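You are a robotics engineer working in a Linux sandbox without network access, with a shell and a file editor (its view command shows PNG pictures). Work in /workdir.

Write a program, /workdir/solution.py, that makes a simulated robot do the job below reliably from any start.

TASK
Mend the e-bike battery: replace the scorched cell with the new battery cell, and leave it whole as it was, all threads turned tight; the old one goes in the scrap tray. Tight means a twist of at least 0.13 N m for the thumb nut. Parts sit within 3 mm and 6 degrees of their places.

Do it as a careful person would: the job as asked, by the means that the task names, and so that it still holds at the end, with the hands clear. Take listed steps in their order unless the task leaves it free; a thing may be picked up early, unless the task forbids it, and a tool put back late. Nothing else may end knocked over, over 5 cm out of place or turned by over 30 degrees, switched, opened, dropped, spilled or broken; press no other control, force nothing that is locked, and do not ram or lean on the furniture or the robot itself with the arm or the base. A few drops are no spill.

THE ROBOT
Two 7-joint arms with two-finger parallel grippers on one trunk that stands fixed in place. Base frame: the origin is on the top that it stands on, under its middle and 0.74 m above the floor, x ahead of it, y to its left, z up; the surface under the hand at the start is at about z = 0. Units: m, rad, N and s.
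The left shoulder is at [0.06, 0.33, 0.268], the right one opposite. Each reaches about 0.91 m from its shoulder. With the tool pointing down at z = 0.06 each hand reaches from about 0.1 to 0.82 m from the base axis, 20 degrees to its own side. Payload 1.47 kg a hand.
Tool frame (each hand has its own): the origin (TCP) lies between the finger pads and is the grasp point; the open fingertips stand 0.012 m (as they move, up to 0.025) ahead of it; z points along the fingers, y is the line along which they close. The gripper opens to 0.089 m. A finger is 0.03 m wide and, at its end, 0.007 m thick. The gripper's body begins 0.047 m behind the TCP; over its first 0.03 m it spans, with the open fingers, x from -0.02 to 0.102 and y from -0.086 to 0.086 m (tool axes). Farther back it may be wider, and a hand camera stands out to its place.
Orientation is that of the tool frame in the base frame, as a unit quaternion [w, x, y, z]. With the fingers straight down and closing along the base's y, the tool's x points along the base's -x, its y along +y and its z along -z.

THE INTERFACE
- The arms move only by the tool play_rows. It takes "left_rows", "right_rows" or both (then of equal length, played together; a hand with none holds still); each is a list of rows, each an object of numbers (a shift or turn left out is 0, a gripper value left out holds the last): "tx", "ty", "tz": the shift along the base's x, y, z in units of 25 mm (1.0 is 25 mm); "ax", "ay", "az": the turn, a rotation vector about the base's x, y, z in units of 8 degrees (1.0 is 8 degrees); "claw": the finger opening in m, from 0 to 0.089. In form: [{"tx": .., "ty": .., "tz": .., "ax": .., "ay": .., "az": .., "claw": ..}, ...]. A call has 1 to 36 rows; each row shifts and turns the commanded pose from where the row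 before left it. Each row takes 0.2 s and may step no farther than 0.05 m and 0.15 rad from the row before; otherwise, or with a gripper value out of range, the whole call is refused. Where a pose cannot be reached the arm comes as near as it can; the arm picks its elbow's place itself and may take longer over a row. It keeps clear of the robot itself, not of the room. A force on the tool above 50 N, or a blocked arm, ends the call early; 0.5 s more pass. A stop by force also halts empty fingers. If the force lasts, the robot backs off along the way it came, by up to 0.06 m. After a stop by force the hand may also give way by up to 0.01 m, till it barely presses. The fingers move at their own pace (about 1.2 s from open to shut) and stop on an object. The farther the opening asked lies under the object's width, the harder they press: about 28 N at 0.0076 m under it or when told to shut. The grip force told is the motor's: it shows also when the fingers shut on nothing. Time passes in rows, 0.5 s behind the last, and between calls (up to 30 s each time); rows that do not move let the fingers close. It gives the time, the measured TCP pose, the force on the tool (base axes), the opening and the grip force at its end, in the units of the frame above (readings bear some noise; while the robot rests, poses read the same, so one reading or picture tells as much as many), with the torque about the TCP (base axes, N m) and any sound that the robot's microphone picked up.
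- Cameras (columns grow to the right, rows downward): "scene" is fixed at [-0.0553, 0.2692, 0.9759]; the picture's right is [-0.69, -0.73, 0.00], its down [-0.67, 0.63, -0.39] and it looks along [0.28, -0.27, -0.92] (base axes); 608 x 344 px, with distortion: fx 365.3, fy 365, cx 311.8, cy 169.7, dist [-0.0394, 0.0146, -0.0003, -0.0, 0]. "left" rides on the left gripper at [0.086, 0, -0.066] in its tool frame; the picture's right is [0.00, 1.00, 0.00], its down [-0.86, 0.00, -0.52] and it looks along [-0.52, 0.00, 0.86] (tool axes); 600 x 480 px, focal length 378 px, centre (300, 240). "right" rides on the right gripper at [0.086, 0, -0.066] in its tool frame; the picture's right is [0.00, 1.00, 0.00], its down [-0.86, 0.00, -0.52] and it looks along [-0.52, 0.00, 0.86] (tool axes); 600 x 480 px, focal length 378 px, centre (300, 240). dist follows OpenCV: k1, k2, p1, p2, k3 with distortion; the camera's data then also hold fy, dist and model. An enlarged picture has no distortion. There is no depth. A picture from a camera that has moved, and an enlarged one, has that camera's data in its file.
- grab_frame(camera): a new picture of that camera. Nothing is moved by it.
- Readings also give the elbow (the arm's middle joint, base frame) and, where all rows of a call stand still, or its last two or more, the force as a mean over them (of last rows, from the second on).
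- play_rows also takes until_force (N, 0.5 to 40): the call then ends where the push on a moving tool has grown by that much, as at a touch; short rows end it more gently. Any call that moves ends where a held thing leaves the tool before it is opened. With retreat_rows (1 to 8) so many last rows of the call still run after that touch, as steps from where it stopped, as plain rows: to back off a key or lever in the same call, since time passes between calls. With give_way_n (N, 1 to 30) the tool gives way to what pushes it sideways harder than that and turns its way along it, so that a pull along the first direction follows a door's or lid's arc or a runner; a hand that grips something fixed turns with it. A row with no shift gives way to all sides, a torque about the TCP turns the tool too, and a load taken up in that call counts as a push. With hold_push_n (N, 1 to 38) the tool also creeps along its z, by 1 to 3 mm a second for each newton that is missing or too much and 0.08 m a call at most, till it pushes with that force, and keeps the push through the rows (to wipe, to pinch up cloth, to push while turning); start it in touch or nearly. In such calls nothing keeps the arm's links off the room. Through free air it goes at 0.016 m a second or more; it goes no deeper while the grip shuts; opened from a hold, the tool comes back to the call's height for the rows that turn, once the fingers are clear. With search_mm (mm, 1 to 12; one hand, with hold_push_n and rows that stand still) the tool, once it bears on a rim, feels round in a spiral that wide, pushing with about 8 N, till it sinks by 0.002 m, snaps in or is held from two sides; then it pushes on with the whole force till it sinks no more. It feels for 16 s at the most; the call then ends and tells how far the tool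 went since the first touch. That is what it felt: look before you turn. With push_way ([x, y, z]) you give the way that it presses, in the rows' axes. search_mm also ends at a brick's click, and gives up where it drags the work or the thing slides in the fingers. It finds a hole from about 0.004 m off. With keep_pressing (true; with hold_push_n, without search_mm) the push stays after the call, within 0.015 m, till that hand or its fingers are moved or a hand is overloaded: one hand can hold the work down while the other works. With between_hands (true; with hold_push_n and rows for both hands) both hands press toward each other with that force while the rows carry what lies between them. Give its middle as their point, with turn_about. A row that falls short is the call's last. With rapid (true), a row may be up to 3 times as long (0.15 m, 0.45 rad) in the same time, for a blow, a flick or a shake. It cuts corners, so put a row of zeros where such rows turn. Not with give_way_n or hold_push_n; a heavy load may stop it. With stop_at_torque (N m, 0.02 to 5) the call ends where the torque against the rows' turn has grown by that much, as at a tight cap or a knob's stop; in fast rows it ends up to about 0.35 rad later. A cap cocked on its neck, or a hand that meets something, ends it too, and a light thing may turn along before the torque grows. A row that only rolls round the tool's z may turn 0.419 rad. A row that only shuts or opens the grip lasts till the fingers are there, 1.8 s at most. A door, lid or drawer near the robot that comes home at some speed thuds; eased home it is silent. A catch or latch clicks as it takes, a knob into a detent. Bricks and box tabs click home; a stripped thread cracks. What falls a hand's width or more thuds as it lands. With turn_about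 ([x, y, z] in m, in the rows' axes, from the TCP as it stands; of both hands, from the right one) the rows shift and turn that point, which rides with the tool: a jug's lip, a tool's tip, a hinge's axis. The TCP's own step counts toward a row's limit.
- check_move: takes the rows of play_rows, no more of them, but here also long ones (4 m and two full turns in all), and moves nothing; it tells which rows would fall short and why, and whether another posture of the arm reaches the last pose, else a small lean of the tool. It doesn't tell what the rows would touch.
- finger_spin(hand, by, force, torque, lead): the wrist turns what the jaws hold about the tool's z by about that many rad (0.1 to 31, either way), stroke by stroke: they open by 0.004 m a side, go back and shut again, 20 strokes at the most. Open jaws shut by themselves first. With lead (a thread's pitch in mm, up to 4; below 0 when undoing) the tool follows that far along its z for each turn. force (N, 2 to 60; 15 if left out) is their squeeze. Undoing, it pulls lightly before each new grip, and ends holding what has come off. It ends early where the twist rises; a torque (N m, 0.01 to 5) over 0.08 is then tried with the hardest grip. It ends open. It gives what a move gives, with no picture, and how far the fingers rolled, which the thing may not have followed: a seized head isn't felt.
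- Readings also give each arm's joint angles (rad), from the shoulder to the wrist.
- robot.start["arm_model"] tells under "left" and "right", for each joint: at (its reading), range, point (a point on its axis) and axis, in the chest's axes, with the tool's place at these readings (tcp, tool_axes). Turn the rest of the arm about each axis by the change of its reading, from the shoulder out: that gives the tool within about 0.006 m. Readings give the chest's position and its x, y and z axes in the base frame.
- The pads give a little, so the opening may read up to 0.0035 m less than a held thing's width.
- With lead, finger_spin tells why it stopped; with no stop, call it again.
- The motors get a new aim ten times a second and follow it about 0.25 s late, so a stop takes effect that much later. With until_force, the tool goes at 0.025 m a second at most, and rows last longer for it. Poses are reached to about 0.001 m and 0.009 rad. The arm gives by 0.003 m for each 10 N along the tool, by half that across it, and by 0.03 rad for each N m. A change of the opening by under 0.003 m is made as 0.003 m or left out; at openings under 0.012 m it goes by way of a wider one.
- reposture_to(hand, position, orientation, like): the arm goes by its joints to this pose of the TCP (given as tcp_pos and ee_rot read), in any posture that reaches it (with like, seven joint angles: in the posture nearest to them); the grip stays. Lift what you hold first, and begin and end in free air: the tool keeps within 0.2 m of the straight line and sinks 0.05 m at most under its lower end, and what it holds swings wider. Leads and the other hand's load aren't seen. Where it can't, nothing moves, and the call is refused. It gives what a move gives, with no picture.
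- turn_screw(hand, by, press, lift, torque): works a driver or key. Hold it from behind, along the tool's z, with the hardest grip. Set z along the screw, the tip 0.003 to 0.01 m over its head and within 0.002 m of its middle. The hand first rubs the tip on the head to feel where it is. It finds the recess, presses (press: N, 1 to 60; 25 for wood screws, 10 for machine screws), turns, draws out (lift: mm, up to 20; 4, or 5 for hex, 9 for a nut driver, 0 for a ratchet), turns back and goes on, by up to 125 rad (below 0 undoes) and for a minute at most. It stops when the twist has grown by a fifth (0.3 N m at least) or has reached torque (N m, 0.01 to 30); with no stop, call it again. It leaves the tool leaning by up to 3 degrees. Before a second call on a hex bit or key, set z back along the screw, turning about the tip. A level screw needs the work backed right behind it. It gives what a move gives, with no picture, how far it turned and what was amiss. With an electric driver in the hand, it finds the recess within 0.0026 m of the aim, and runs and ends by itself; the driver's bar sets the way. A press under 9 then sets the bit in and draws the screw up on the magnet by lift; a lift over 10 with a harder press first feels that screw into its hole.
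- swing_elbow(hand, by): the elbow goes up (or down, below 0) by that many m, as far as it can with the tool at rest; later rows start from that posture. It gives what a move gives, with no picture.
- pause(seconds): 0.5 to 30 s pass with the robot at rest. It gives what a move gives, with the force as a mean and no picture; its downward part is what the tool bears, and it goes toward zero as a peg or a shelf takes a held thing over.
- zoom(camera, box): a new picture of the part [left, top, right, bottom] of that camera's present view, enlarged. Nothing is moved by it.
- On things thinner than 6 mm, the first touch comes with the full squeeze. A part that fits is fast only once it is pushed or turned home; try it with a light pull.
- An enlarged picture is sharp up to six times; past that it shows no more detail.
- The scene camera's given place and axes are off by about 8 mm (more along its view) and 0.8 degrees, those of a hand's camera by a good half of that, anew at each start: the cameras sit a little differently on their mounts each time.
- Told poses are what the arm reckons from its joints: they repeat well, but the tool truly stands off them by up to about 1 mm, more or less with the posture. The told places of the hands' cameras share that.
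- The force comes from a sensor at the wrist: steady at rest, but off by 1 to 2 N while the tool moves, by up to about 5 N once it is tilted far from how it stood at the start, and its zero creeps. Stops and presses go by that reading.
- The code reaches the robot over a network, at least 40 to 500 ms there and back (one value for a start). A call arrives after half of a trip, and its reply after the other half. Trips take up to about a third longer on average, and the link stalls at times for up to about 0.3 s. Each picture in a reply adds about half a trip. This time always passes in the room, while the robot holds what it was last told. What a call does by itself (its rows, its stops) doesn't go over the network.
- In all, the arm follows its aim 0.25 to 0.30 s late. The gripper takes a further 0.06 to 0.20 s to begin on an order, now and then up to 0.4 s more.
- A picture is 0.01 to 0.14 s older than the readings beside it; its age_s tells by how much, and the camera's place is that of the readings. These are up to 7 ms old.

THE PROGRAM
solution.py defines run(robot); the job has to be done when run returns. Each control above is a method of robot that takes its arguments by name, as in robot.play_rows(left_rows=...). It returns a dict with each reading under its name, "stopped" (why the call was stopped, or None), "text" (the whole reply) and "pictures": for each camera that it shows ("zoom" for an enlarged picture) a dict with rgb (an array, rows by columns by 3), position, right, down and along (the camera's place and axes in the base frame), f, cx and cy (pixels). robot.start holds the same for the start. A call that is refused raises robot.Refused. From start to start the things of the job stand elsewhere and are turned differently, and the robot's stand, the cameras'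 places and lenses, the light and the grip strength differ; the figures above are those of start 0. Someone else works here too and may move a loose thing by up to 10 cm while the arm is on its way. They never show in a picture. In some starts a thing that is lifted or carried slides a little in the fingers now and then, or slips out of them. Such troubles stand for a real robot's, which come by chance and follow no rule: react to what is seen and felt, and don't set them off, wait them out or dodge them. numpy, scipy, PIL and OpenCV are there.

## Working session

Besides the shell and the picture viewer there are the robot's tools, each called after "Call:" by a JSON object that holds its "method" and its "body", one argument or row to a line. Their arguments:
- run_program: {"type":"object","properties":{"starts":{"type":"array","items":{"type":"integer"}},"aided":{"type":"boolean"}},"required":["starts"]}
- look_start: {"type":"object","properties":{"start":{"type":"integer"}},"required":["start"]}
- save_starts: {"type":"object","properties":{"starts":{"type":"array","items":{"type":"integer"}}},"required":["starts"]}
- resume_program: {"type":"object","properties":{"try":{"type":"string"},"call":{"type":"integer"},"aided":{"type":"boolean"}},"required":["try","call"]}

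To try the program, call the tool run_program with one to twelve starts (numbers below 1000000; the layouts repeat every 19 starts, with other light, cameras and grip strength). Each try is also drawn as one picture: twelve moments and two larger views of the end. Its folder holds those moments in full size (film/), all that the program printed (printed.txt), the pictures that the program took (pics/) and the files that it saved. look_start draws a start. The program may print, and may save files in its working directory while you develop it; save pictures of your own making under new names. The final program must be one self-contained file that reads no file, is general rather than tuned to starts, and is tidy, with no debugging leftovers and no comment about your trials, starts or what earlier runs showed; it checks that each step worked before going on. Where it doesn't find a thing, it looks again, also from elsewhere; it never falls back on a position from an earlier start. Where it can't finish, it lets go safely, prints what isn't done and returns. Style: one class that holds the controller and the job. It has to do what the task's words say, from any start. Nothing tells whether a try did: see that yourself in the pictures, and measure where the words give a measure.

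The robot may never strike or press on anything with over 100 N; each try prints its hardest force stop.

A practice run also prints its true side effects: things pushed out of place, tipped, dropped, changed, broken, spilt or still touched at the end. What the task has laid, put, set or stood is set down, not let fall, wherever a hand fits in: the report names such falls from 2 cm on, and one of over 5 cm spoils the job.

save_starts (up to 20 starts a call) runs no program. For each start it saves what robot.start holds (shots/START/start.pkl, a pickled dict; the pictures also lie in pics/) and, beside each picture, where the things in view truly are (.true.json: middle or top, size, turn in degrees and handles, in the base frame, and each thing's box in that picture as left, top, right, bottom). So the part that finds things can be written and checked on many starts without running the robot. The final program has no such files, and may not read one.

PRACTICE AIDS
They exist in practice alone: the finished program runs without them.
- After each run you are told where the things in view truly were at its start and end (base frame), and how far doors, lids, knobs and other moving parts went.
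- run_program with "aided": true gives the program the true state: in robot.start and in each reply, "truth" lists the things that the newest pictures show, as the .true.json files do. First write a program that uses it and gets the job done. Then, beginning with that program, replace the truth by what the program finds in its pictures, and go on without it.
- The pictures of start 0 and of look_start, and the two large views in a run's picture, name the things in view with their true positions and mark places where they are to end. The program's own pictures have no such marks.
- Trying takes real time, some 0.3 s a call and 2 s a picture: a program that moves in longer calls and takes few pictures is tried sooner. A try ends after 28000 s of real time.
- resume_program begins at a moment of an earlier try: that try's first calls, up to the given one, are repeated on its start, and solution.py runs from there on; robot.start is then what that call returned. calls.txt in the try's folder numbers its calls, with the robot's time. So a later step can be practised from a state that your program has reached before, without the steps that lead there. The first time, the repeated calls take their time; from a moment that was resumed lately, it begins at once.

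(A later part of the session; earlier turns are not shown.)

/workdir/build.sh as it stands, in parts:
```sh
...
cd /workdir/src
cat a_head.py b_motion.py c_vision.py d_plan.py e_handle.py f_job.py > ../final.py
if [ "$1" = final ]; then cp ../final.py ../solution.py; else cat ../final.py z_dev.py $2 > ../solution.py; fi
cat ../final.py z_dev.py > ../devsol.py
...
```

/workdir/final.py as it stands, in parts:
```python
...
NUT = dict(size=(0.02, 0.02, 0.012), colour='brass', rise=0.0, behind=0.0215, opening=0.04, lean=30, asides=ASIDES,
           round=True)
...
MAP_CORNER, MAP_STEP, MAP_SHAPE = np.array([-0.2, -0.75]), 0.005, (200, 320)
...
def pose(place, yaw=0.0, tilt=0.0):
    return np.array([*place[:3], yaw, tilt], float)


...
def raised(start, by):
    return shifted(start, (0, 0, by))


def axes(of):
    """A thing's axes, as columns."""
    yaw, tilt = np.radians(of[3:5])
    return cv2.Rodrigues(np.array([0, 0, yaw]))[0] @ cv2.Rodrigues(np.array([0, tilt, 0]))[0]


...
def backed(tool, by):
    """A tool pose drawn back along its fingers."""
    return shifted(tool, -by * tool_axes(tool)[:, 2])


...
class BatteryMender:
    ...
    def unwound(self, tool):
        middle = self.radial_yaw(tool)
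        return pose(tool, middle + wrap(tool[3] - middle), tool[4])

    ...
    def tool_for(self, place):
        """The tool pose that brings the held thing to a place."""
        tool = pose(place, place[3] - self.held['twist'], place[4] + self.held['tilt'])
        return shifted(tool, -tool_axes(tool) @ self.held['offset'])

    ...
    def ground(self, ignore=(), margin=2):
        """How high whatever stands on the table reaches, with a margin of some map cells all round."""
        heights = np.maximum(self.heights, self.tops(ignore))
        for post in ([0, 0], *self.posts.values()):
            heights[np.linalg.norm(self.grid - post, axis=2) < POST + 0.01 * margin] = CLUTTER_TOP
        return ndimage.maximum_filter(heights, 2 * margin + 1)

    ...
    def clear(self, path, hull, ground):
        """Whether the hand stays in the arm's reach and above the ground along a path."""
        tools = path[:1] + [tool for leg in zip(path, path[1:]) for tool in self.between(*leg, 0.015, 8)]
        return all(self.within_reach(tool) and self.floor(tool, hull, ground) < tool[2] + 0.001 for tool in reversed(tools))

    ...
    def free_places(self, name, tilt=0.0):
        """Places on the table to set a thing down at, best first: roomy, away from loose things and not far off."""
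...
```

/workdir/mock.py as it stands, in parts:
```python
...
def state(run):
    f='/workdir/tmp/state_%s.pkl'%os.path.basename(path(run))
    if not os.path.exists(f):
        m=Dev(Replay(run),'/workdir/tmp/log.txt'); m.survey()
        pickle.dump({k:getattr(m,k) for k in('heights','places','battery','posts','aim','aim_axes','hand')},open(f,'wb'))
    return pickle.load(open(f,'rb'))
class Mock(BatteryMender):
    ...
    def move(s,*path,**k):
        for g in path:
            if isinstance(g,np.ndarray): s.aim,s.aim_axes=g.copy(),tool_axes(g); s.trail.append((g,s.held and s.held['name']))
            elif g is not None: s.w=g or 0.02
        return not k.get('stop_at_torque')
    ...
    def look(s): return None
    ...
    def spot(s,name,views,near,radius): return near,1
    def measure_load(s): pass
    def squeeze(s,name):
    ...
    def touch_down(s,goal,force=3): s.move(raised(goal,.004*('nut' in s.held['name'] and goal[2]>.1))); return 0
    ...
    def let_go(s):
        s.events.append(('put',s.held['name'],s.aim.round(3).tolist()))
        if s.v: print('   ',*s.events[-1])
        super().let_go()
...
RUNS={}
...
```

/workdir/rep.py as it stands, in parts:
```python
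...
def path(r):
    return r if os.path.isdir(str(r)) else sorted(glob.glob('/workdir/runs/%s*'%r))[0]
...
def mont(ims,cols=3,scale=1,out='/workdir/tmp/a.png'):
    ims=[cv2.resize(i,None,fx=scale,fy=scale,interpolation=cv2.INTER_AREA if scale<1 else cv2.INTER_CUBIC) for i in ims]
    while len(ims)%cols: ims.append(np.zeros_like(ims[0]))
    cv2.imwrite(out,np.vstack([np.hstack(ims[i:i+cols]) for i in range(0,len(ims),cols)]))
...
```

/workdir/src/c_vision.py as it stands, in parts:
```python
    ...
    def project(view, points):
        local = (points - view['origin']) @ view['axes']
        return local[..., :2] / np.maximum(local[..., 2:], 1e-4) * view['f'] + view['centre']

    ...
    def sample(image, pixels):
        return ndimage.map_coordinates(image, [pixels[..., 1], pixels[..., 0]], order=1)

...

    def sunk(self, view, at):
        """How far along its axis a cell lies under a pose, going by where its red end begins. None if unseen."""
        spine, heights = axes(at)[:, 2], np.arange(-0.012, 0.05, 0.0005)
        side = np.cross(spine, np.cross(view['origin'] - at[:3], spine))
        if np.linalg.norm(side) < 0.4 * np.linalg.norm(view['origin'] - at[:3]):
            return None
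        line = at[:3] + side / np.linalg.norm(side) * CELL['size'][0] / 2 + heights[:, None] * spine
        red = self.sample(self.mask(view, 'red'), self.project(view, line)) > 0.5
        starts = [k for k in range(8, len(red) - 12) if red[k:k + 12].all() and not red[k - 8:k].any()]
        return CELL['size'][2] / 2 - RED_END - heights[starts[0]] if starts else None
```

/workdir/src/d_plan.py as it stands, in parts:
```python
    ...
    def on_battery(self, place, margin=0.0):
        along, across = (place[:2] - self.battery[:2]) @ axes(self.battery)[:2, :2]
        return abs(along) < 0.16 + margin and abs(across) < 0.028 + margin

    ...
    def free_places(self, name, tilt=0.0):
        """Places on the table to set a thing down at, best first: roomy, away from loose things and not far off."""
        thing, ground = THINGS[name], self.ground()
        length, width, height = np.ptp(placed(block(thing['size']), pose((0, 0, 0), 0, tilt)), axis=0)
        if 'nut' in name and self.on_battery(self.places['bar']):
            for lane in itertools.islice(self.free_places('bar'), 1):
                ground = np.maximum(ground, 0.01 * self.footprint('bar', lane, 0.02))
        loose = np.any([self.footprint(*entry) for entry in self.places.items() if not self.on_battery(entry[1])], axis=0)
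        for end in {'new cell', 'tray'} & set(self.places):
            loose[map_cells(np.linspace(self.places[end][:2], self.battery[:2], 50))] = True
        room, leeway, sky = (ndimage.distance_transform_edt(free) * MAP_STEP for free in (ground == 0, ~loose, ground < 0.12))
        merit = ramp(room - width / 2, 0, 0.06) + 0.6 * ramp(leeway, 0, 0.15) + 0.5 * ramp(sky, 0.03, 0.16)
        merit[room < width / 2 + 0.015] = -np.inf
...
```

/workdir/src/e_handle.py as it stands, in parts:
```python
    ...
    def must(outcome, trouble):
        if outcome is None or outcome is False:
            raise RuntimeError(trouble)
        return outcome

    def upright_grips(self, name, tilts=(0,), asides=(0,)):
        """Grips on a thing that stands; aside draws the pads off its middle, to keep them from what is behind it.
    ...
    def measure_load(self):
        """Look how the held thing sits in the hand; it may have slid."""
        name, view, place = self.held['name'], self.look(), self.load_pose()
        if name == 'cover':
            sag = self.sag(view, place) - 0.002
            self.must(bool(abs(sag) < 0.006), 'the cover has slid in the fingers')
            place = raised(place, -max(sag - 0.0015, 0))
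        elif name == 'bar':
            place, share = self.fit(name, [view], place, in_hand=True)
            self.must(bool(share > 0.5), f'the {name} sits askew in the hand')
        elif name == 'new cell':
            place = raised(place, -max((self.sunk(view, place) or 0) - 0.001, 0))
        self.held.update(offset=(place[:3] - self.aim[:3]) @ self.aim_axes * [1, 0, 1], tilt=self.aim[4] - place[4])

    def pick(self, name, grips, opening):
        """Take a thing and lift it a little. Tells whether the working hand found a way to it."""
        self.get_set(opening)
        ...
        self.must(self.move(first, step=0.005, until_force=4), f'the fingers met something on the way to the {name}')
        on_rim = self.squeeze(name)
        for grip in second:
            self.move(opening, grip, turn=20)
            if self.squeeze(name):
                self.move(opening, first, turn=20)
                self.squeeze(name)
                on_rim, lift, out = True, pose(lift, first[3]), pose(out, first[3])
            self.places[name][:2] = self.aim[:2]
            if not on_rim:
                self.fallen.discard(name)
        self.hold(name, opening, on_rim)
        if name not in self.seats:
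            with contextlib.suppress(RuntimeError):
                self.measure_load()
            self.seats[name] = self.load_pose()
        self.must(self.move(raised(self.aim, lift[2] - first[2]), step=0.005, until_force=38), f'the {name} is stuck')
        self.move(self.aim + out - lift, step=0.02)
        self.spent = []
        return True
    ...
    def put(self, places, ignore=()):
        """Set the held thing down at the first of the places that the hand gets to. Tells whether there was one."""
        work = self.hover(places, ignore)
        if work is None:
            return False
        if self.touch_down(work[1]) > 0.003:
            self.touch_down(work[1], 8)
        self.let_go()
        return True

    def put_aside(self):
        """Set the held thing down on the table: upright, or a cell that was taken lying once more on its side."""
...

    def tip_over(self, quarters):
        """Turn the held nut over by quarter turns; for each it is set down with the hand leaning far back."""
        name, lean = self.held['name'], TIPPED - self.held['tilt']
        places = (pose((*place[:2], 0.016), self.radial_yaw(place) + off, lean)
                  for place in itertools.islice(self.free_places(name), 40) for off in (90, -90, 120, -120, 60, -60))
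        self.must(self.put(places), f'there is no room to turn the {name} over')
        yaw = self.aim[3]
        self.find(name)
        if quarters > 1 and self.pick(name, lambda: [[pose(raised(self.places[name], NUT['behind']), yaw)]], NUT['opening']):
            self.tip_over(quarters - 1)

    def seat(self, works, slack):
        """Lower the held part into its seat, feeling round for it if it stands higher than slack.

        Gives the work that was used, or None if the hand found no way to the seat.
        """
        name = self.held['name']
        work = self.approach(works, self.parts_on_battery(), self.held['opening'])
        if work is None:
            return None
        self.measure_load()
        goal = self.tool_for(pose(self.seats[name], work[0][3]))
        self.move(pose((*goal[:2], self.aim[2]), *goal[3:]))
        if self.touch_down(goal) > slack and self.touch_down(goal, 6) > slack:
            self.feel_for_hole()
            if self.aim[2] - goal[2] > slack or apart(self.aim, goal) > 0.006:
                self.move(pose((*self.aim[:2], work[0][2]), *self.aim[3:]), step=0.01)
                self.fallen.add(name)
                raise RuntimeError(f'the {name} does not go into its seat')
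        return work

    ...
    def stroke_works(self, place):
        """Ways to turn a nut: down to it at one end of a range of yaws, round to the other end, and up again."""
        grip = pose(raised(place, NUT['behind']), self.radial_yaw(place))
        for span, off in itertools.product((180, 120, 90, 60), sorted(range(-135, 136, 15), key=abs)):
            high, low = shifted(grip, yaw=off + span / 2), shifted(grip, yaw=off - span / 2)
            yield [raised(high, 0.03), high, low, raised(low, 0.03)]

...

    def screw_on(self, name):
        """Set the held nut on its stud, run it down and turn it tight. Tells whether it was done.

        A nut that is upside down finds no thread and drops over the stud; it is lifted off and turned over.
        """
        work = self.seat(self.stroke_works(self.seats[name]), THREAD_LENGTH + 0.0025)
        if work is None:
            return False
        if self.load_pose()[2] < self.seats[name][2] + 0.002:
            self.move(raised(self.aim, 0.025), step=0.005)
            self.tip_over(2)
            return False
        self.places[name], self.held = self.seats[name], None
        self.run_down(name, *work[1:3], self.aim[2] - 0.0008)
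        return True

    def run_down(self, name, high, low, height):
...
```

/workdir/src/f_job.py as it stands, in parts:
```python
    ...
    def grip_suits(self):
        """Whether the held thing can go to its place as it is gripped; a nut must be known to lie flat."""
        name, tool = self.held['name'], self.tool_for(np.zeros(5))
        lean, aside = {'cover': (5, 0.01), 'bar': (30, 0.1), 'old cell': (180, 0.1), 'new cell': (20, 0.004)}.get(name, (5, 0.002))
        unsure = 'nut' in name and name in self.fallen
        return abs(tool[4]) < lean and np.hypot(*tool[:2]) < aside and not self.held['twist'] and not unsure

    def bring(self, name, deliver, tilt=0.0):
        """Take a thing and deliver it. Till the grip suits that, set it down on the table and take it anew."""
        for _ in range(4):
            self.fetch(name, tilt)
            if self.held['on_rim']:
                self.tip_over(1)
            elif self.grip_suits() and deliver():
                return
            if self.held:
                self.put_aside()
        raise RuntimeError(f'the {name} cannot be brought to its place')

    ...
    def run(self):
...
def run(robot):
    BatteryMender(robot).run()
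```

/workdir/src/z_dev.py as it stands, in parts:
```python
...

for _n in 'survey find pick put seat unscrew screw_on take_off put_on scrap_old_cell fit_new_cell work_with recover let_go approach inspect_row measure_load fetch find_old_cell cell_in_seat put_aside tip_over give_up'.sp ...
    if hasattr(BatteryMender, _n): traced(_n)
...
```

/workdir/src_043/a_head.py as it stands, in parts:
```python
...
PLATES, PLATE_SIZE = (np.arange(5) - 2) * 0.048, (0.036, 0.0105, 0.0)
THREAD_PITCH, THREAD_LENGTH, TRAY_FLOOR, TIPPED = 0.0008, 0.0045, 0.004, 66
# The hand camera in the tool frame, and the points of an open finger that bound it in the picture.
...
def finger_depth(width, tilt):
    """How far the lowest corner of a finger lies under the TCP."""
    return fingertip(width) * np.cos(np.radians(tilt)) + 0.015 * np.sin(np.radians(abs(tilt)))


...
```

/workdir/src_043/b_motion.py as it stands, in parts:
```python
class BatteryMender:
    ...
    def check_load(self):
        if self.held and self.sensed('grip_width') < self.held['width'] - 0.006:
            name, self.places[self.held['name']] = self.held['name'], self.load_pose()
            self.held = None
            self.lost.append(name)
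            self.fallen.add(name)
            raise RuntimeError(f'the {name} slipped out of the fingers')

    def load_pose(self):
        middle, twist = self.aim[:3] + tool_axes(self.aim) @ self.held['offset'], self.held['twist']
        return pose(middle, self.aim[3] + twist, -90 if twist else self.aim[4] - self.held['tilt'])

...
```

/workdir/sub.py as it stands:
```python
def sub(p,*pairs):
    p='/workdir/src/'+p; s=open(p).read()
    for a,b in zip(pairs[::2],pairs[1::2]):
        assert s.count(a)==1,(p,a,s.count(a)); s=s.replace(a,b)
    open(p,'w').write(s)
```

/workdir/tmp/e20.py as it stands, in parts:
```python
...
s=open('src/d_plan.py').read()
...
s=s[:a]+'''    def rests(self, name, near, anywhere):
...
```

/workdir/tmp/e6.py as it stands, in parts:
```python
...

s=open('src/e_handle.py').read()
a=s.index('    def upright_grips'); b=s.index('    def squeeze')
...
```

View /workdir/tmp/a.png

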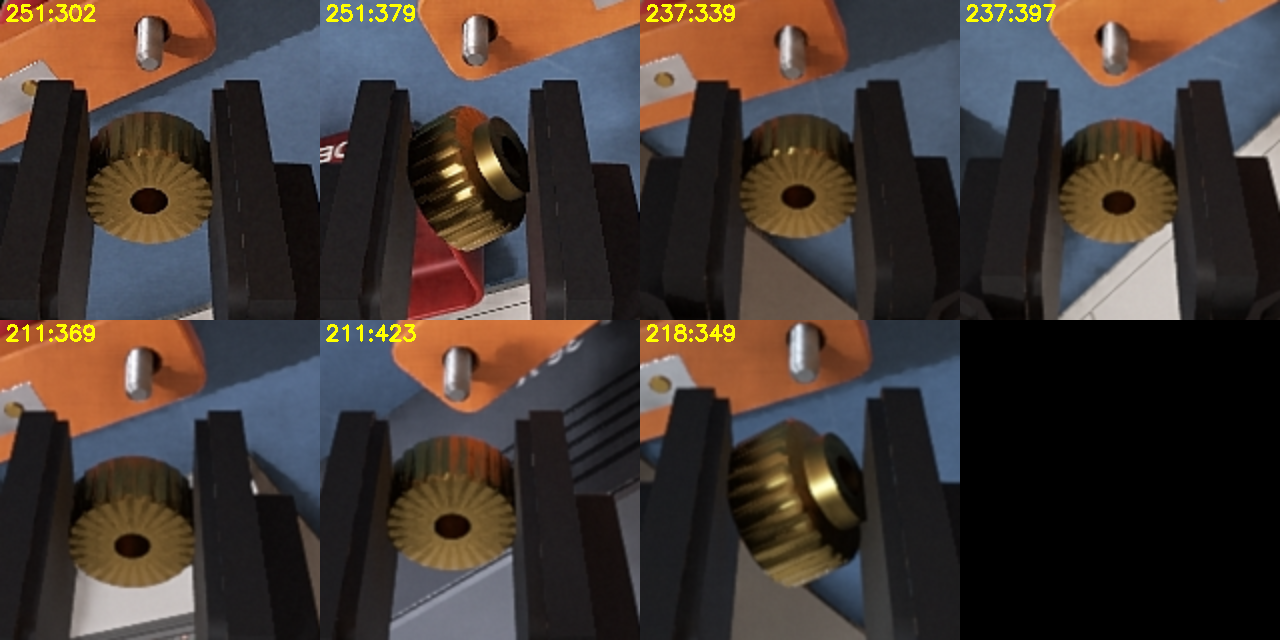

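```bash
cd /workdir && cat > tmp/e23.py <<'E'
from sub import sub
sub('c_vision.py', '''    def sunk(self, view, at):''', '''    def bore_drop(self, view, at):
        """How far the held nut lies under a pose, going by where its dark bore shows. None if it does not lie flat."""
        drops = np.arange(-0.011, 0.013, 0.00025)
        light = self.sample(view['tone'][..., 2], self.project(view, at[:3] + np.outer(NUT['size'][2] / 2 - drops, [0, 0, 1])))
        contrast = np.convolve(light, np.repeat([1, 0, -1.5, 0, 1], [12, 6, 17, 6, 12]) / 24, 'valid')
        return drops[26 + contrast.argmax()] if contrast.max() > 0.9 else None

    def sunk(self, view, at):''')
sub('b_motion.py', "self.held['width'] - 0.006:", "0.6 * self.held['width']:")
sub('e_handle.py', '''            place = raised(place, -max((self.sunk(view, place) or 0) - 0.001, 0))
''', '''            place = raised(place, -max((self.sunk(view, place) or 0) - 0.001, 0))
        elif 'nut' in name:
            drop = self.must(self.bore_drop(view, place), f'the {name} sits askew in the hand')
            place = raised(place, -drop * (drop > 0.0015))
''',
'''            self.places[name][:2] = self.aim[:2]
            if not on_rim:
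                self.fallen.discard(name)
''', '''            self.places[name][:2] = self.aim[:2]
''',
'''        if self.touch_down(work[1]) > 0.003:
            self.touch_down(work[1], 8)
        self.let_go()
''', '''        if self.touch_down(work[1]) > 0.003:
            self.held['offset'] += self.aim_axes[2] * -np.clip(self.touch_down(work[1], 8), 0, 0.012)
        self.let_go()
''',
'''        self.run_down(name, *work[1:3], self.aim[2] - 0.0008)
''', '''        self.run_down(name, *work[1:3], height)
''',
'''        if self.load_pose()[2] < self.seats[name][2] + 0.002:
            self.move(raised(self.aim, 0.025), step=0.005)
''', '''        height = self.load_pose()[2] + NUT['behind'] - 0.0008
        if self.load_pose()[2] < self.seats[name][2] + 0.002:
            self.move(raised(self.aim, 0.025), step=0.005)
''')
sub('f_job.py', '''        """Whether the held thing can go to its place as it is gripped; a nut must be known to lie flat."""
''', '''        """Whether the held thing can go to its place as it is gripped; a nut must be seen to lie flat."""
''', '''        unsure = 'nut' in name and name in self.fallen
        return abs(tool[4]) < lean and np.hypot(*tool[:2]) < aside and not self.held['twist'] and not unsure
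''', '''        return (abs(tool[4]) < lean and np.hypot(*tool[:2]) < aside and not self.held['twist']
                and ('nut' not in name or self.bore_drop(self.look(), self.load_pose()) is not None))
''')
E
PYTHONPATH=. python tmp/e23.py && ./build.sh && cat > tmp/q7.py <<'E'
"""can the nuts be turned over in each layout?"""
import sys; sys.path.insert(0,'/workdir')
from mock import *
class M(Mock):
    def bore_drop(s,v,p): return 0
    def screw_on(s,name):
        s.seat(s.stroke_works(s.seats[name]),1); s.move(raised(s.aim,.025)); keep=copy.deepcopy({k:v for k,v in s.__dict__.items() if k!='robot'}); t=time.time()
        try: s.tip_over(2); print('  ',name,'ok',[e[-1] for e in s.events[-3::2]],'%.0fs'%(time.time()-t))
        except RuntimeError as e: print('  ',name,'FAIL',e,'%.0fs'%(time.time()-t))
        s.__dict__.update(keep); s.places[name],s.held=s.seats[name],None; return True
    def find(s,name):
        super().find(name)
        if 'nut' in name: s.places[name]=pose((*s.places[name][:2],.006))
for k in (map(int,sys.argv[1:]) if sys.argv[1:] else sorted(RUNS)):
    m=M(state(RUNS[k])); m.survey=lambda:None; print('layout',k); m.run(); print('    ',[(e[1][:8],e[2][:2]) for e in m.events if e[0]=='put'][:4])
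E
sed -i 's/    def measure_load(s): pass/    def measure_load(s): pass\n    def bore_drop(s,v,p): return 0/' mock.py
(python tmp/q7.py 0 1 2 3 4 5 6 7 8 > tmp/o1.txt &  python tmp/q7.py 9 10 11 12 13 14 15 16 17 18 > tmp/o2.txt; wait); cat tmp/o1.txt tmp/o2.txt | grep -v mended | cut -c1-200
```

```text
1484 final.py
layout 0
   second nut FAIL there is no room to turn the second nut over 1s
   first nut FAIL there is no room to turn the first nut over 1s
     [('cover', [0.43, -0.28]), ('first nu', [0.32, -0.2]), ('second n', [0.32, 0.22]), ('bar', [0.11, 0.09])]
layout 1
   second nut ok [[0.379, -0.11, 0.025, -267.995, 66.0], [0.38, -0.13, 0.025, -270.642, 66.0]] 1s
   first nut FAIL there is no room to turn the first nut over 2s
     [('cover', [0.42, -0.36]), ('first nu', [0.14, 0.11]), ('second n', [0.16, 0.01]), ('bar', [0.39, 0.02])]
layout 2
   second nut FAIL there is no room to turn the second nut over 2s
   first nut FAIL there is no room to turn the first nut over 1s
     [('cover', [0.4, -0.41]), ('first nu', [0.16, 0.12]), ('second n', [0.17, 0.04]), ('bar', [0.36, -0.2])]
layout 3
   second nut ok [[0.62, -0.3, 0.025, -268.977, 66.0], [0.62, -0.3, 0.025, -268.977, 66.0]] 2s
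   first nut ok [[0.619, -0.29, 0.025, -267.955, 66.0], [0.62, -0.31, 0.025, -270.0, 66.0]] 2s
     [('cover', [0.51, -0.21]), ('first nu', [0.4, -0.04]), ('second n', [0.36, -0.32]), ('bar', [0.19, -0.07])]
layout 4
   second nut FAIL there is no room to turn the second nut over 3s
   first nut FAIL there is no room to turn the first nut over 3s
     [('cover', [0.38, -0.27]), ('first nu', [0.33, 0.16]), ('second n', [0.33, 0.07]), ('bar', [0.14, -0.02])]
layout 5
   second nut ok [[0.599, -0.07, 0.025, -92.592, 66.0], [0.157, 0.005, 0.025, -228.97, 66.0]] 1s
   first nut FAIL there is no room to turn the first nut over 2s
     [('cover', [0.47, -0.16]), ('first nu', [0.39, 0.16]), ('second n', [0.6, -0.05]), ('bar', [0.14, 0.07])]
layout 6
   second nut ok [[0.168, -0.024, 0.025, -232.479, 66.0], [0.168, -0.024, 0.025, -232.479, 66.0]] 3s
   first nut FAIL there is no room to turn the first nut over 1s
     [('cover', [0.43, -0.25]), ('first nu', [0.3, -0.16]), ('second n', [0.11, 0.1]), ('bar', [0.35, 0.2])]
layout 7
   second nut ok [[0.177, 0.13, 0.106, -90.201, 0.0], [0.428, -0.272, 0.025, -293.66, 66.0]] 0s
   first nut ok [[0.27, 0.13, 0.027, -99.538, 0.0], [0.428, -0.272, 0.025, -293.66, 66.0]] 1s
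     [('cover', [0.33, -0.21]), ('first nu', [0.28, 0.05]), ('second n', [0.27, 0.13]), ('bar', [0.51, -0.21])]
layout 8
   second nut ok [[0.277, 0.081, 0.105, -90.062, 0.0], [0.454, -0.426, 0.025, -316.144, 66.0]] 1s
   first nut ok [[0.623, -0.391, 0.025, -278.13, 66.0], [0.623, -0.401, 0.025, -279.13, 66.0]] 1s
     [('cover', [0.14, 0.07]), ('first nu', [0.62, -0.41]), ('second n', [0.62, -0.29]), ('bar', [0.35, -0.37])]
layout 9
   second nut FAIL there is no room to turn the second nut over 2s
   first nut FAIL there is no room to turn the first nut over 1s
     [('cover', [0.37, -0.26]), ('first nu', [0.61, -0.32]), ('second n', [0.52, -0.3]), ('bar', [0.17, 0.09])]
layout 10
   second nut FAIL there is no room to turn the second nut over 4s
   first nut FAIL there is no room to turn the first nut over 3s
     [('cover', [0.4, -0.4]), ('first nu', [0.14, 0.11]), ('second n', [0.13, 0.02]), ('bar', [0.65, -0.36])]
layout 11
   second nut FAIL there is no room to turn the second nut over 2s
   first nut FAIL there is no room to turn the first nut over 3s
     [('cover', [0.38, -0.29]), ('first nu', [0.27, 0.14]), ('second n', [0.52, -0.37]), ('bar', [0.27, -0.09])]
layout 12
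   second nut ok [[0.228, 0.129, 0.105, -91.349, 0.0], [0.247, -0.118, 0.025, -68.047, 66.0]] 1s
   first nut ok [[0.12, 0.1, 0.027, -37.943, 0.0], [0.266, -0.139, 0.025, -73.603, 66.0]] 0s
     [('cover', [0.34, 0.19]), ('first nu', [0.3, -0.11]), ('second n', [0.12, 0.1]), ('bar', [0.41, -0.33])]
layout 13
   second nut ok [[0.227, 0.178, 0.106, -90.505, 0.0], [0.599, -0.07, 0.025, -92.592, 66.0]] 1s
   first nut ok [[0.11, 0.1, 0.027, -51.633, 0.0], [0.579, -0.08, 0.025, -92.56, 66.0]] 0s
     [('cover', [0.37, -0.19]), ('first nu', [0.51, -0.25]), ('second n', [0.11, 0.1]), ('bar', [0.32, 0.15])]
layout 14
   second nut FAIL there is no room to turn the second nut over 1s
   first nut FAIL there is no room to turn the first nut over 1s
     [('cover', [0.35, -0.34]), ('first nu', [0.39, 0.18]), ('second n', [0.38, -0.18]), ('bar', [0.14, -0.03])]
layout 15
   second nut FAIL there is no room to turn the second nut over 2s
   first nut FAIL there is no room to turn the first nut over 3s
     [('cover', [0.41, -0.36]), ('first nu', [0.11, 0.1]), ('second n', [0.4, -0.25]), ('bar', [0.32, -0.12])]
layout 16
   second nut ok [[0.277, 0.029, 0.106, -90.311, 0.0], [0.415, -0.211, 0.025, -254.476, 66.0]] 1s
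   first nut FAIL there is no room to turn the first nut over 1s
     [('cover', [0.41, -0.34]), ('first nu', [0.34, -0.22]), ('second n', [0.38, -0.1]), ('bar', [0.32, -0.46])]
layout 17
   second nut ok [[0.355, -0.253, 0.025, -42.181, 66.0], [0.157, 0.005, 0.025, -228.97, 66.0]] 3s
   first nut ok [[0.355, -0.253, 0.025, -42.181, 66.0], [0.157, 0.005, 0.025, -228.97, 66.0]] 2s
     [('cover', [0.4, 0.09]), ('first nu', [0.51, -0.4]), ('second n', [0.13, 0.11]), ('bar', [0.36, -0.33])]
layout 18
   second nut ok [[0.316, -0.071, 0.025, -257.291, 66.0], [0.316, -0.071, 0.025, -257.291, 66.0]] 1s
   first nut ok [[0.288, -0.028, 0.025, -64.509, 66.0], [0.288, -0.028, 0.025, -64.509, 66.0]] 0s
     [('cover', [0.45, -0.34]), ('first nu', [0.25, 0.03]), ('second n', [0.29, -0.06]), ('bar', [0.33, 0.21])]
```

```bash
cd /workdir && cat > tmp/e24.py <<'E'
from sub import sub
import re
s=open('src/e_handle.py').read()
a=s.index('    def tip_over(self, quarters):'); b=s.index('    def seat(self, works, slack):')
s=s[:a]+s[b:]
s=s.replace('''    def screw_on(self, name):
''','''    def tip_over(self, name):
        """Set the held nut down with the hand leaning back, so that it falls over."""
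        lean = TIPPED - self.held['tilt']
        height = finger_depth(0, TIPPED) + 0.002 - self.tool_for(pose((0, 0, 0), 0, lean))[2]
        places = (pose((*place[:2], height), place[3], lean) for place in itertools.islice(self.free_places(name), 300))
        self.must(self.put(places), f'there is no room to turn the {name} over')
        self.places[name][2] = NUT['size'][2] / 2
        self.find(name)

    def turn_over(self, name):
        """Take the held nut anew with the hand leaning forward and tip it onto its rim, then onto its other face."""
        self.put_aside()
        self.must(self.pick(name, lambda: self.upright_grips(name, (TIPPED - 72,)), NUT['opening']),
                  f'there is no room to turn the {name} over')
        self.tip_over(name)
        yaw = self.aim[3]
        if self.pick(name, lambda: [[pose(raised(self.places[name], NUT['behind']), yaw)]], NUT['opening']):
            self.tip_over(name)

    def screw_on(self, name):
''')
open('src/e_handle.py','w').write(s)
sub('e_handle.py','''        work = self.seat(self.stroke_works(self.seats[name]), THREAD_LENGTH + 0.0025)
''','''        if self.held['on_rim'] or self.bore_drop(self.look(), self.load_pose()) is None:
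            self.tip_over(name)
            return False
        work = self.seat(self.stroke_works(self.seats[name]), THREAD_LENGTH + 0.0025)
''','self.tip_over(2)','self.turn_over(name)')
sub('a_head.py','0.004, 66','0.004, 47')
sub('f_job.py','''as it is gripped; a nut must be seen to lie flat."""''','''as it is gripped."""''',
'''        return (abs(tool[4]) < lean and np.hypot(*tool[:2]) < aside and not self.held['twist']
                and ('nut' not in name or self.bore_drop(self.look(), self.load_pose()) is not None))
''','''        return abs(tool[4]) < lean and np.hypot(*tool[:2]) < aside and not self.held['twist']
''','''            if self.held['on_rim']:
                self.tip_over(1)
            elif self.grip_suits() and deliver():
''','''            if self.grip_suits() and deliver():
''')
sub('z_dev.py','put_aside tip_over give_up','put_aside tip_over turn_over give_up')
E
PYTHONPATH=. python tmp/e24.py && ./build.sh && sed -i 's/s.tip_over(2)/s.turn_over(name)/; s/s.events\[-3::2\]/s.events[-4:]/' tmp/q7.py
(python tmp/q7.py 0 1 2 3 4 5 6 7 8 > tmp/o1.txt &  python tmp/q7.py 9 10 11 12 13 14 15 16 17 18 > tmp/o2.txt; wait); cat tmp/o1.txt tmp/o2.txt | grep -v "mended\|cover" | sed 's/\.0\b//g' | cut -c1-190
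```

```text
1492 final.py
layout 0
   second nut FAIL there is no room to turn the second nut over 6s
   first nut FAIL there is no room to turn the first nut over 7s
layout 1
   second nut ok [[0.16, 0.01, 0.031, -106.39, -25], [0.364, -0.133, 0.03, -105.066, 47], [0.37, -0.11, 0.027, -105.066, 0], [0.384, -0.165, 0.03, -75.066, 47]] 2s
   first nut ok [[0.14, 0.11, 0.031, -100.305, -25], [0.152, 0.089, 0.03, -60.066, 47], [0.14, 0.11, 0.027, -60.066, 0], [0.148, 0.096, 0.03, -60.066, 47]] 1s
layout 2
   second nut ok [[0.16, 0.01, 0.031, -106.39, -25], [0.137, 0.063, 0.03, -44.496, 47], [0.12, 0.08, 0.027, -44.496, 0], [0.138, -0.034, 0.03, -59.496, 47]] 2s
   first nut ok [[0.35, -0.26, 0.031, -196.43, -25], [0.364, -0.207, 0.03, -254.496, 47], [0.37, -0.23, 0.027, -254.496, 0], [0.339, -0.249, 0.03, -224.496, 47]] 6s
layout 3
   second nut ok [[0.36, -0.32, 0.031, -133.091, -25], [0.4, -0.276, 0.03, -270.311, 47], [0.4, -0.3, 0.027, -270.311, 0], [0.369, -0.309, 0.03, -225.311, 47]] 1s
   first nut ok [[0.4, -0.04, 0.031, -169.538, -25], [0.4, -0.276, 0.03, -270.311, 47], [0.4, -0.3, 0.027, -270.311, 0], [0.369, -0.309, 0.03, -225.311, 47]] 1s
layout 4
   second nut ok [[0.33, 0.07, 0.031, -109.019, -25], [0.324, 0.047, 0.03, -104.996, 47], [0.33, 0.07, 0.027, -104.996, 0], [0.33, 0.056, 0.03, -269.996, 47]] 4s
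   first nut ok [[0.33, 0.21, 0.031, -71.565, -25], [0.324, 0.067, 0.03, -104.996, 47], [0.33, 0.09, 0.027, -104.996, 0], [0.224, -0.088, 0.03, -29.996, 47]] 5s
layout 5
   second nut ok [[0.39, 0.07, 0.031, -99.523, -25], [0.58, -0.134, 0.03, -90.102, 47], [0.58, -0.11, 0.027, -90.102, 0], [0.138, 0.096, 0.03, -60.102, 47]] 1s
   first nut ok [[0.39, 0.09, 0.031, -98.157, -25], [0.58, -0.134, 0.03, -90.102, 47], [0.58, -0.11, 0.027, -90.102, 0], [0.386, 0.155, 0.03, -105.102, 47]] 1s
layout 6
   second nut ok [[0.11, 0.1, 0.031, -51.633, -25], [0.291, -0.123, 0.03, -31.051, 47], [0.27, -0.11, 0.027, -31.051, 0], [0.263, -0.058, 0.03, -31.051, 47]] 3s
   first nut ok [[0.3, -0.16, 0.031, -159.689, -25], [0.093, 0.107, 0.03, -226.051, 47], [0.11, 0.09, 0.027, -226.051, 0], [0.275, -0.104, 0.03, -16.051, 47]] 8s
layout 7
   second nut ok [[0.27, 0.13, 0.031, -84.538, -25], [0.27, 0.106, 0.03, -90.201, 47], [0.27, 0.13, 0.027, -90.201, 0], [0.27, 0.114, 0.03, -90.201, 47]] 1s
   first nut ok [[0.28, 0.05, 0.031, -105.069, -25], [0.27, 0.106, 0.03, -90.201, 47], [0.27, 0.13, 0.027, -90.201, 0], [0.27, 0.114, 0.03, -90.201, 47]] 1s
layout 8
   second nut ok [[0.62, -0.29, 0.031, -250.914, -25], [0.403, -0.313, 0.03, -225.062, 47], [0.42, -0.33, 0.027, -225.062, 0], [0.525, -0.376, 0.03, -195.062, 47]] 3s
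   first nut ok [[0.62, -0.41, 0.031, -113.13, -25], [0.373, -0.293, 0.03, -225.062, 47], [0.39, -0.31, 0.027, -225.062, 0], [0.605, -0.406, 0.03, -195.062, 47]] 2s
layout 9
   second nut FAIL there is no room to turn the second nut over 4s
   first nut FAIL there is no room to turn the first nut over 4s
layout 10
   second nut FAIL there is no room to turn the second nut over 5s
   first nut FAIL there is no room to turn the first nut over 5s
layout 11
   second nut FAIL there is no room to turn the second nut over 4s
   first nut ok [[0.27, 0.14, 0.031, -99.075, -25], [0.27, 0.116, 0.03, -89.924, 47], [0.27, 0.14, 0.027, -89.924, 0], [0.27, 0.154, 0.03, -89.924, 47]] 1s
layout 12
   second nut ok [[0.11, 0.1, 0.031, -51.633, -25], [0.322, -0.201, 0.03, -61.349, 47], [0.31, -0.18, 0.027, -61.349, 0], [0.251, -0.111, 0.03, -46.349, 47]] 6s
   first nut ok [[0.3, -0.11, 0.031, -122.49, -25], [0.306, -0.174, 0.03, -76.349, 47], [0.3, -0.15, 0.027, -76.349, 0], [0.29, -0.136, 0.03, -91.349, 47]] 1s
layout 13
   second nut ok [[0.11, 0.1, 0.031, -51.633, -25], [0.6, -0.216, 0.03, -270.505, 47], [0.6, -0.24, 0.027, -270.505, 0], [0.336, -0.025, 0.03, -105.505, 47]] 3s
   first nut ok [[0.51, -0.25, 0.031, -139.919, -25], [0.324, 0.027, 0.03, -105.505, 47], [0.33, 0.05, 0.027, -105.505, 0], [0.534, -0.28, 0.03, -180.505, 47]] 2s
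layout 14
   second nut FAIL there is no room to turn the second nut over 5s
   first nut ok [[0.39, 0.18, 0.031, -167.905, -25], [0.373, 0.197, 0.03, -225.263, 47], [0.39, 0.18, 0.027, -225.263, 0], [0.376, -0.165, 0.03, -255.263, 47]] 11s
layout 15
   second nut FAIL there is no room to turn the second nut over 0s
   first nut FAIL there is no room to turn the first nut over 4s
layout 16
   second nut ok [[0.38, -0.1, 0.031, -84.293, -25], [0.37, -0.104, 0.03, -90.311, 47], [0.37, -0.08, 0.027, -90.311, 0], [0.376, -0.115, 0.03, -105.311, 47]] 1s
   first nut ok [[0.34, -0.22, 0.031, -188.552, -25], [0.38, -0.144, 0.03, -90.311, 47], [0.38, -0.12, 0.027, -90.311, 0], [0.376, -0.135, 0.03, -105.311, 47]] 1s
layout 17
   second nut ok [[0.35, -0.32, 0.031, -178.025, -25], [0.152, 0.089, 0.03, -61.518, 47], [0.14, 0.11, 0.027, -61.518, 0], [0.342, -0.293, 0.03, -121.518, 47]] 1s
   first nut ok [[0.35, -0.32, 0.031, -178.025, -25], [0.526, -0.399, 0.03, -181.518, 47], [0.55, -0.4, 0.027, -181.518, 0], [0.346, -0.275, 0.03, -256.518, 47]] 1s
layout 18
   second nut ok [[0.26, 0.19, 0.031, -111.038, -25], [0.324, -0.077, 0.03, -254.829, 47], [0.33, -0.1, 0.027, -254.829, 0], [0.312, 0.004, 0.03, -239.829, 47]] 2s
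   first nut ok [[0.29, -0.02, 0.031, -126.573, -25], [0.342, -0.121, 0.03, -59.829, 47], [0.33, -0.1, 0.027, -59.829, 0], [0.294, -0.035, 0.03, -74.829, 47]] 1s
```

```bash
cd /workdir && cat > tmp/q8.py <<'E'
import sys; sys.path.insert(0,'/workdir')
from mock import *
ims=[]
class M(Mock):
    def screw_on(s,name):
        if name=='second nut':
            P=list(s.free_places(name)); print(len(P))
            im=cv2.applyColorMap((np.clip(s.ground((),0)/0.3,0,1)**.5*255).astype(np.uint8),cv2.COLORMAP_JET)
            im=cv2.resize(im,None,fx=3,fy=3,interpolation=cv2.INTER_NEAREST)
            s.held['tilt']=0; lean=TIPPED; h=finger_depth(0,TIPPED)+.002-s.tool_for(pose((0,0,0),0,lean))[2]
            hull=s.hull(.04); g=s.ground((),0); n=0
            for p in P:
                goal=s.unwound(s.tool_for(pose((*p[:2],h),p[3],lean)))
                ok=s.clear([raised(goal,.02),goal,backed(goal,.08)],hull,g); n+=ok
                c=(p[:2]-MAP_CORNER)/MAP_STEP*3; d=c+10*axes(p)[:2,0]
                cv2.line(im,tuple(c[::-1].astype(int)),tuple(d[::-1].astype(int)),(255,255,255) if ok else (0,0,0))
            print(n); ims.append(im[::-1,::-1][40:520,130:850].copy())
        s.places[name],s.held=s.seats[name],None; return True
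for k in map(int,sys.argv[1:]):
    m=M(state(RUNS[k])); m.survey=lambda:None; m.run()
mont(ims,2,.88)
E
python tmp/q8.py 0 9 10 15
```

```text
89
7
The battery is mended.
34
1
The battery is mended.
36
2
The battery is mended.
10
0
The battery is mended.
```

View /workdir/tmp/a.png

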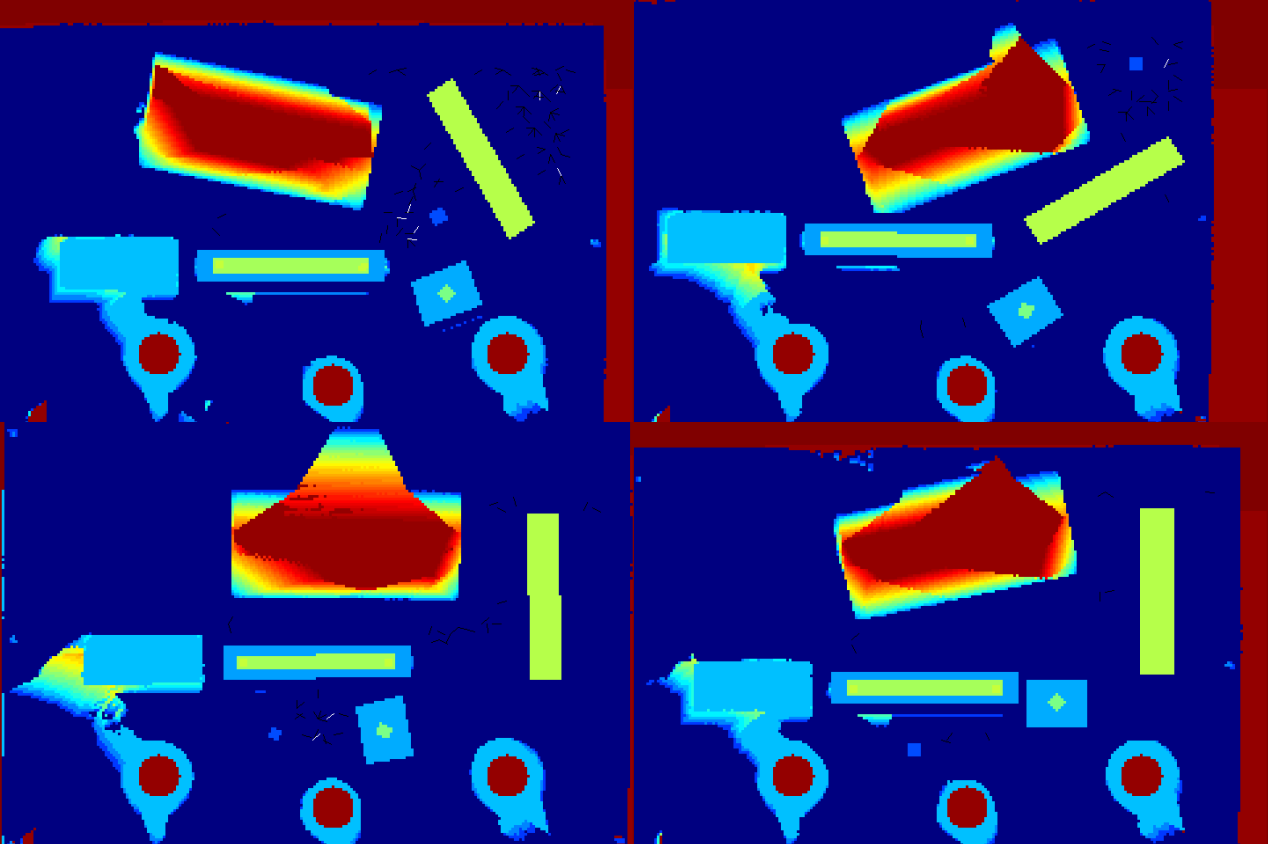

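```bash
cd /workdir && cat > tmp/e25.py <<'E'
from sub import sub
sub('d_plan.py',"if 'nut' in name and self.on_battery(self.places['bar']):","if 'nut' in name and 'bar' not in self.seats:")
E
PYTHONPATH=. python tmp/e25.py && ./build.sh; (python tmp/q7.py 0 1 2 3 4 5 6 7 8 > tmp/o1.txt &  python tmp/q7.py 9 10 11 12 13 14 15 16 17 18 > tmp/o2.txt; wait); cat tmp/o1.txt tmp/o2.txt | grep -v "mended\|cover" | sed 's/\.0\b//g' | cut -c1-190 | grep -B1 -A0 FAIL;  python tmp/q8.py 0 9 10 15
```

```text
1492 final.py
layout 0
   second nut FAIL there is no room to turn the second nut over 6s
   first nut FAIL there is no room to turn the first nut over 7s
--
layout 10
   second nut FAIL there is no room to turn the second nut over 4s
98
8
The battery is mended.
71
5
The battery is mended.
66
2
The battery is mended.
64
11
The battery is mended.
```

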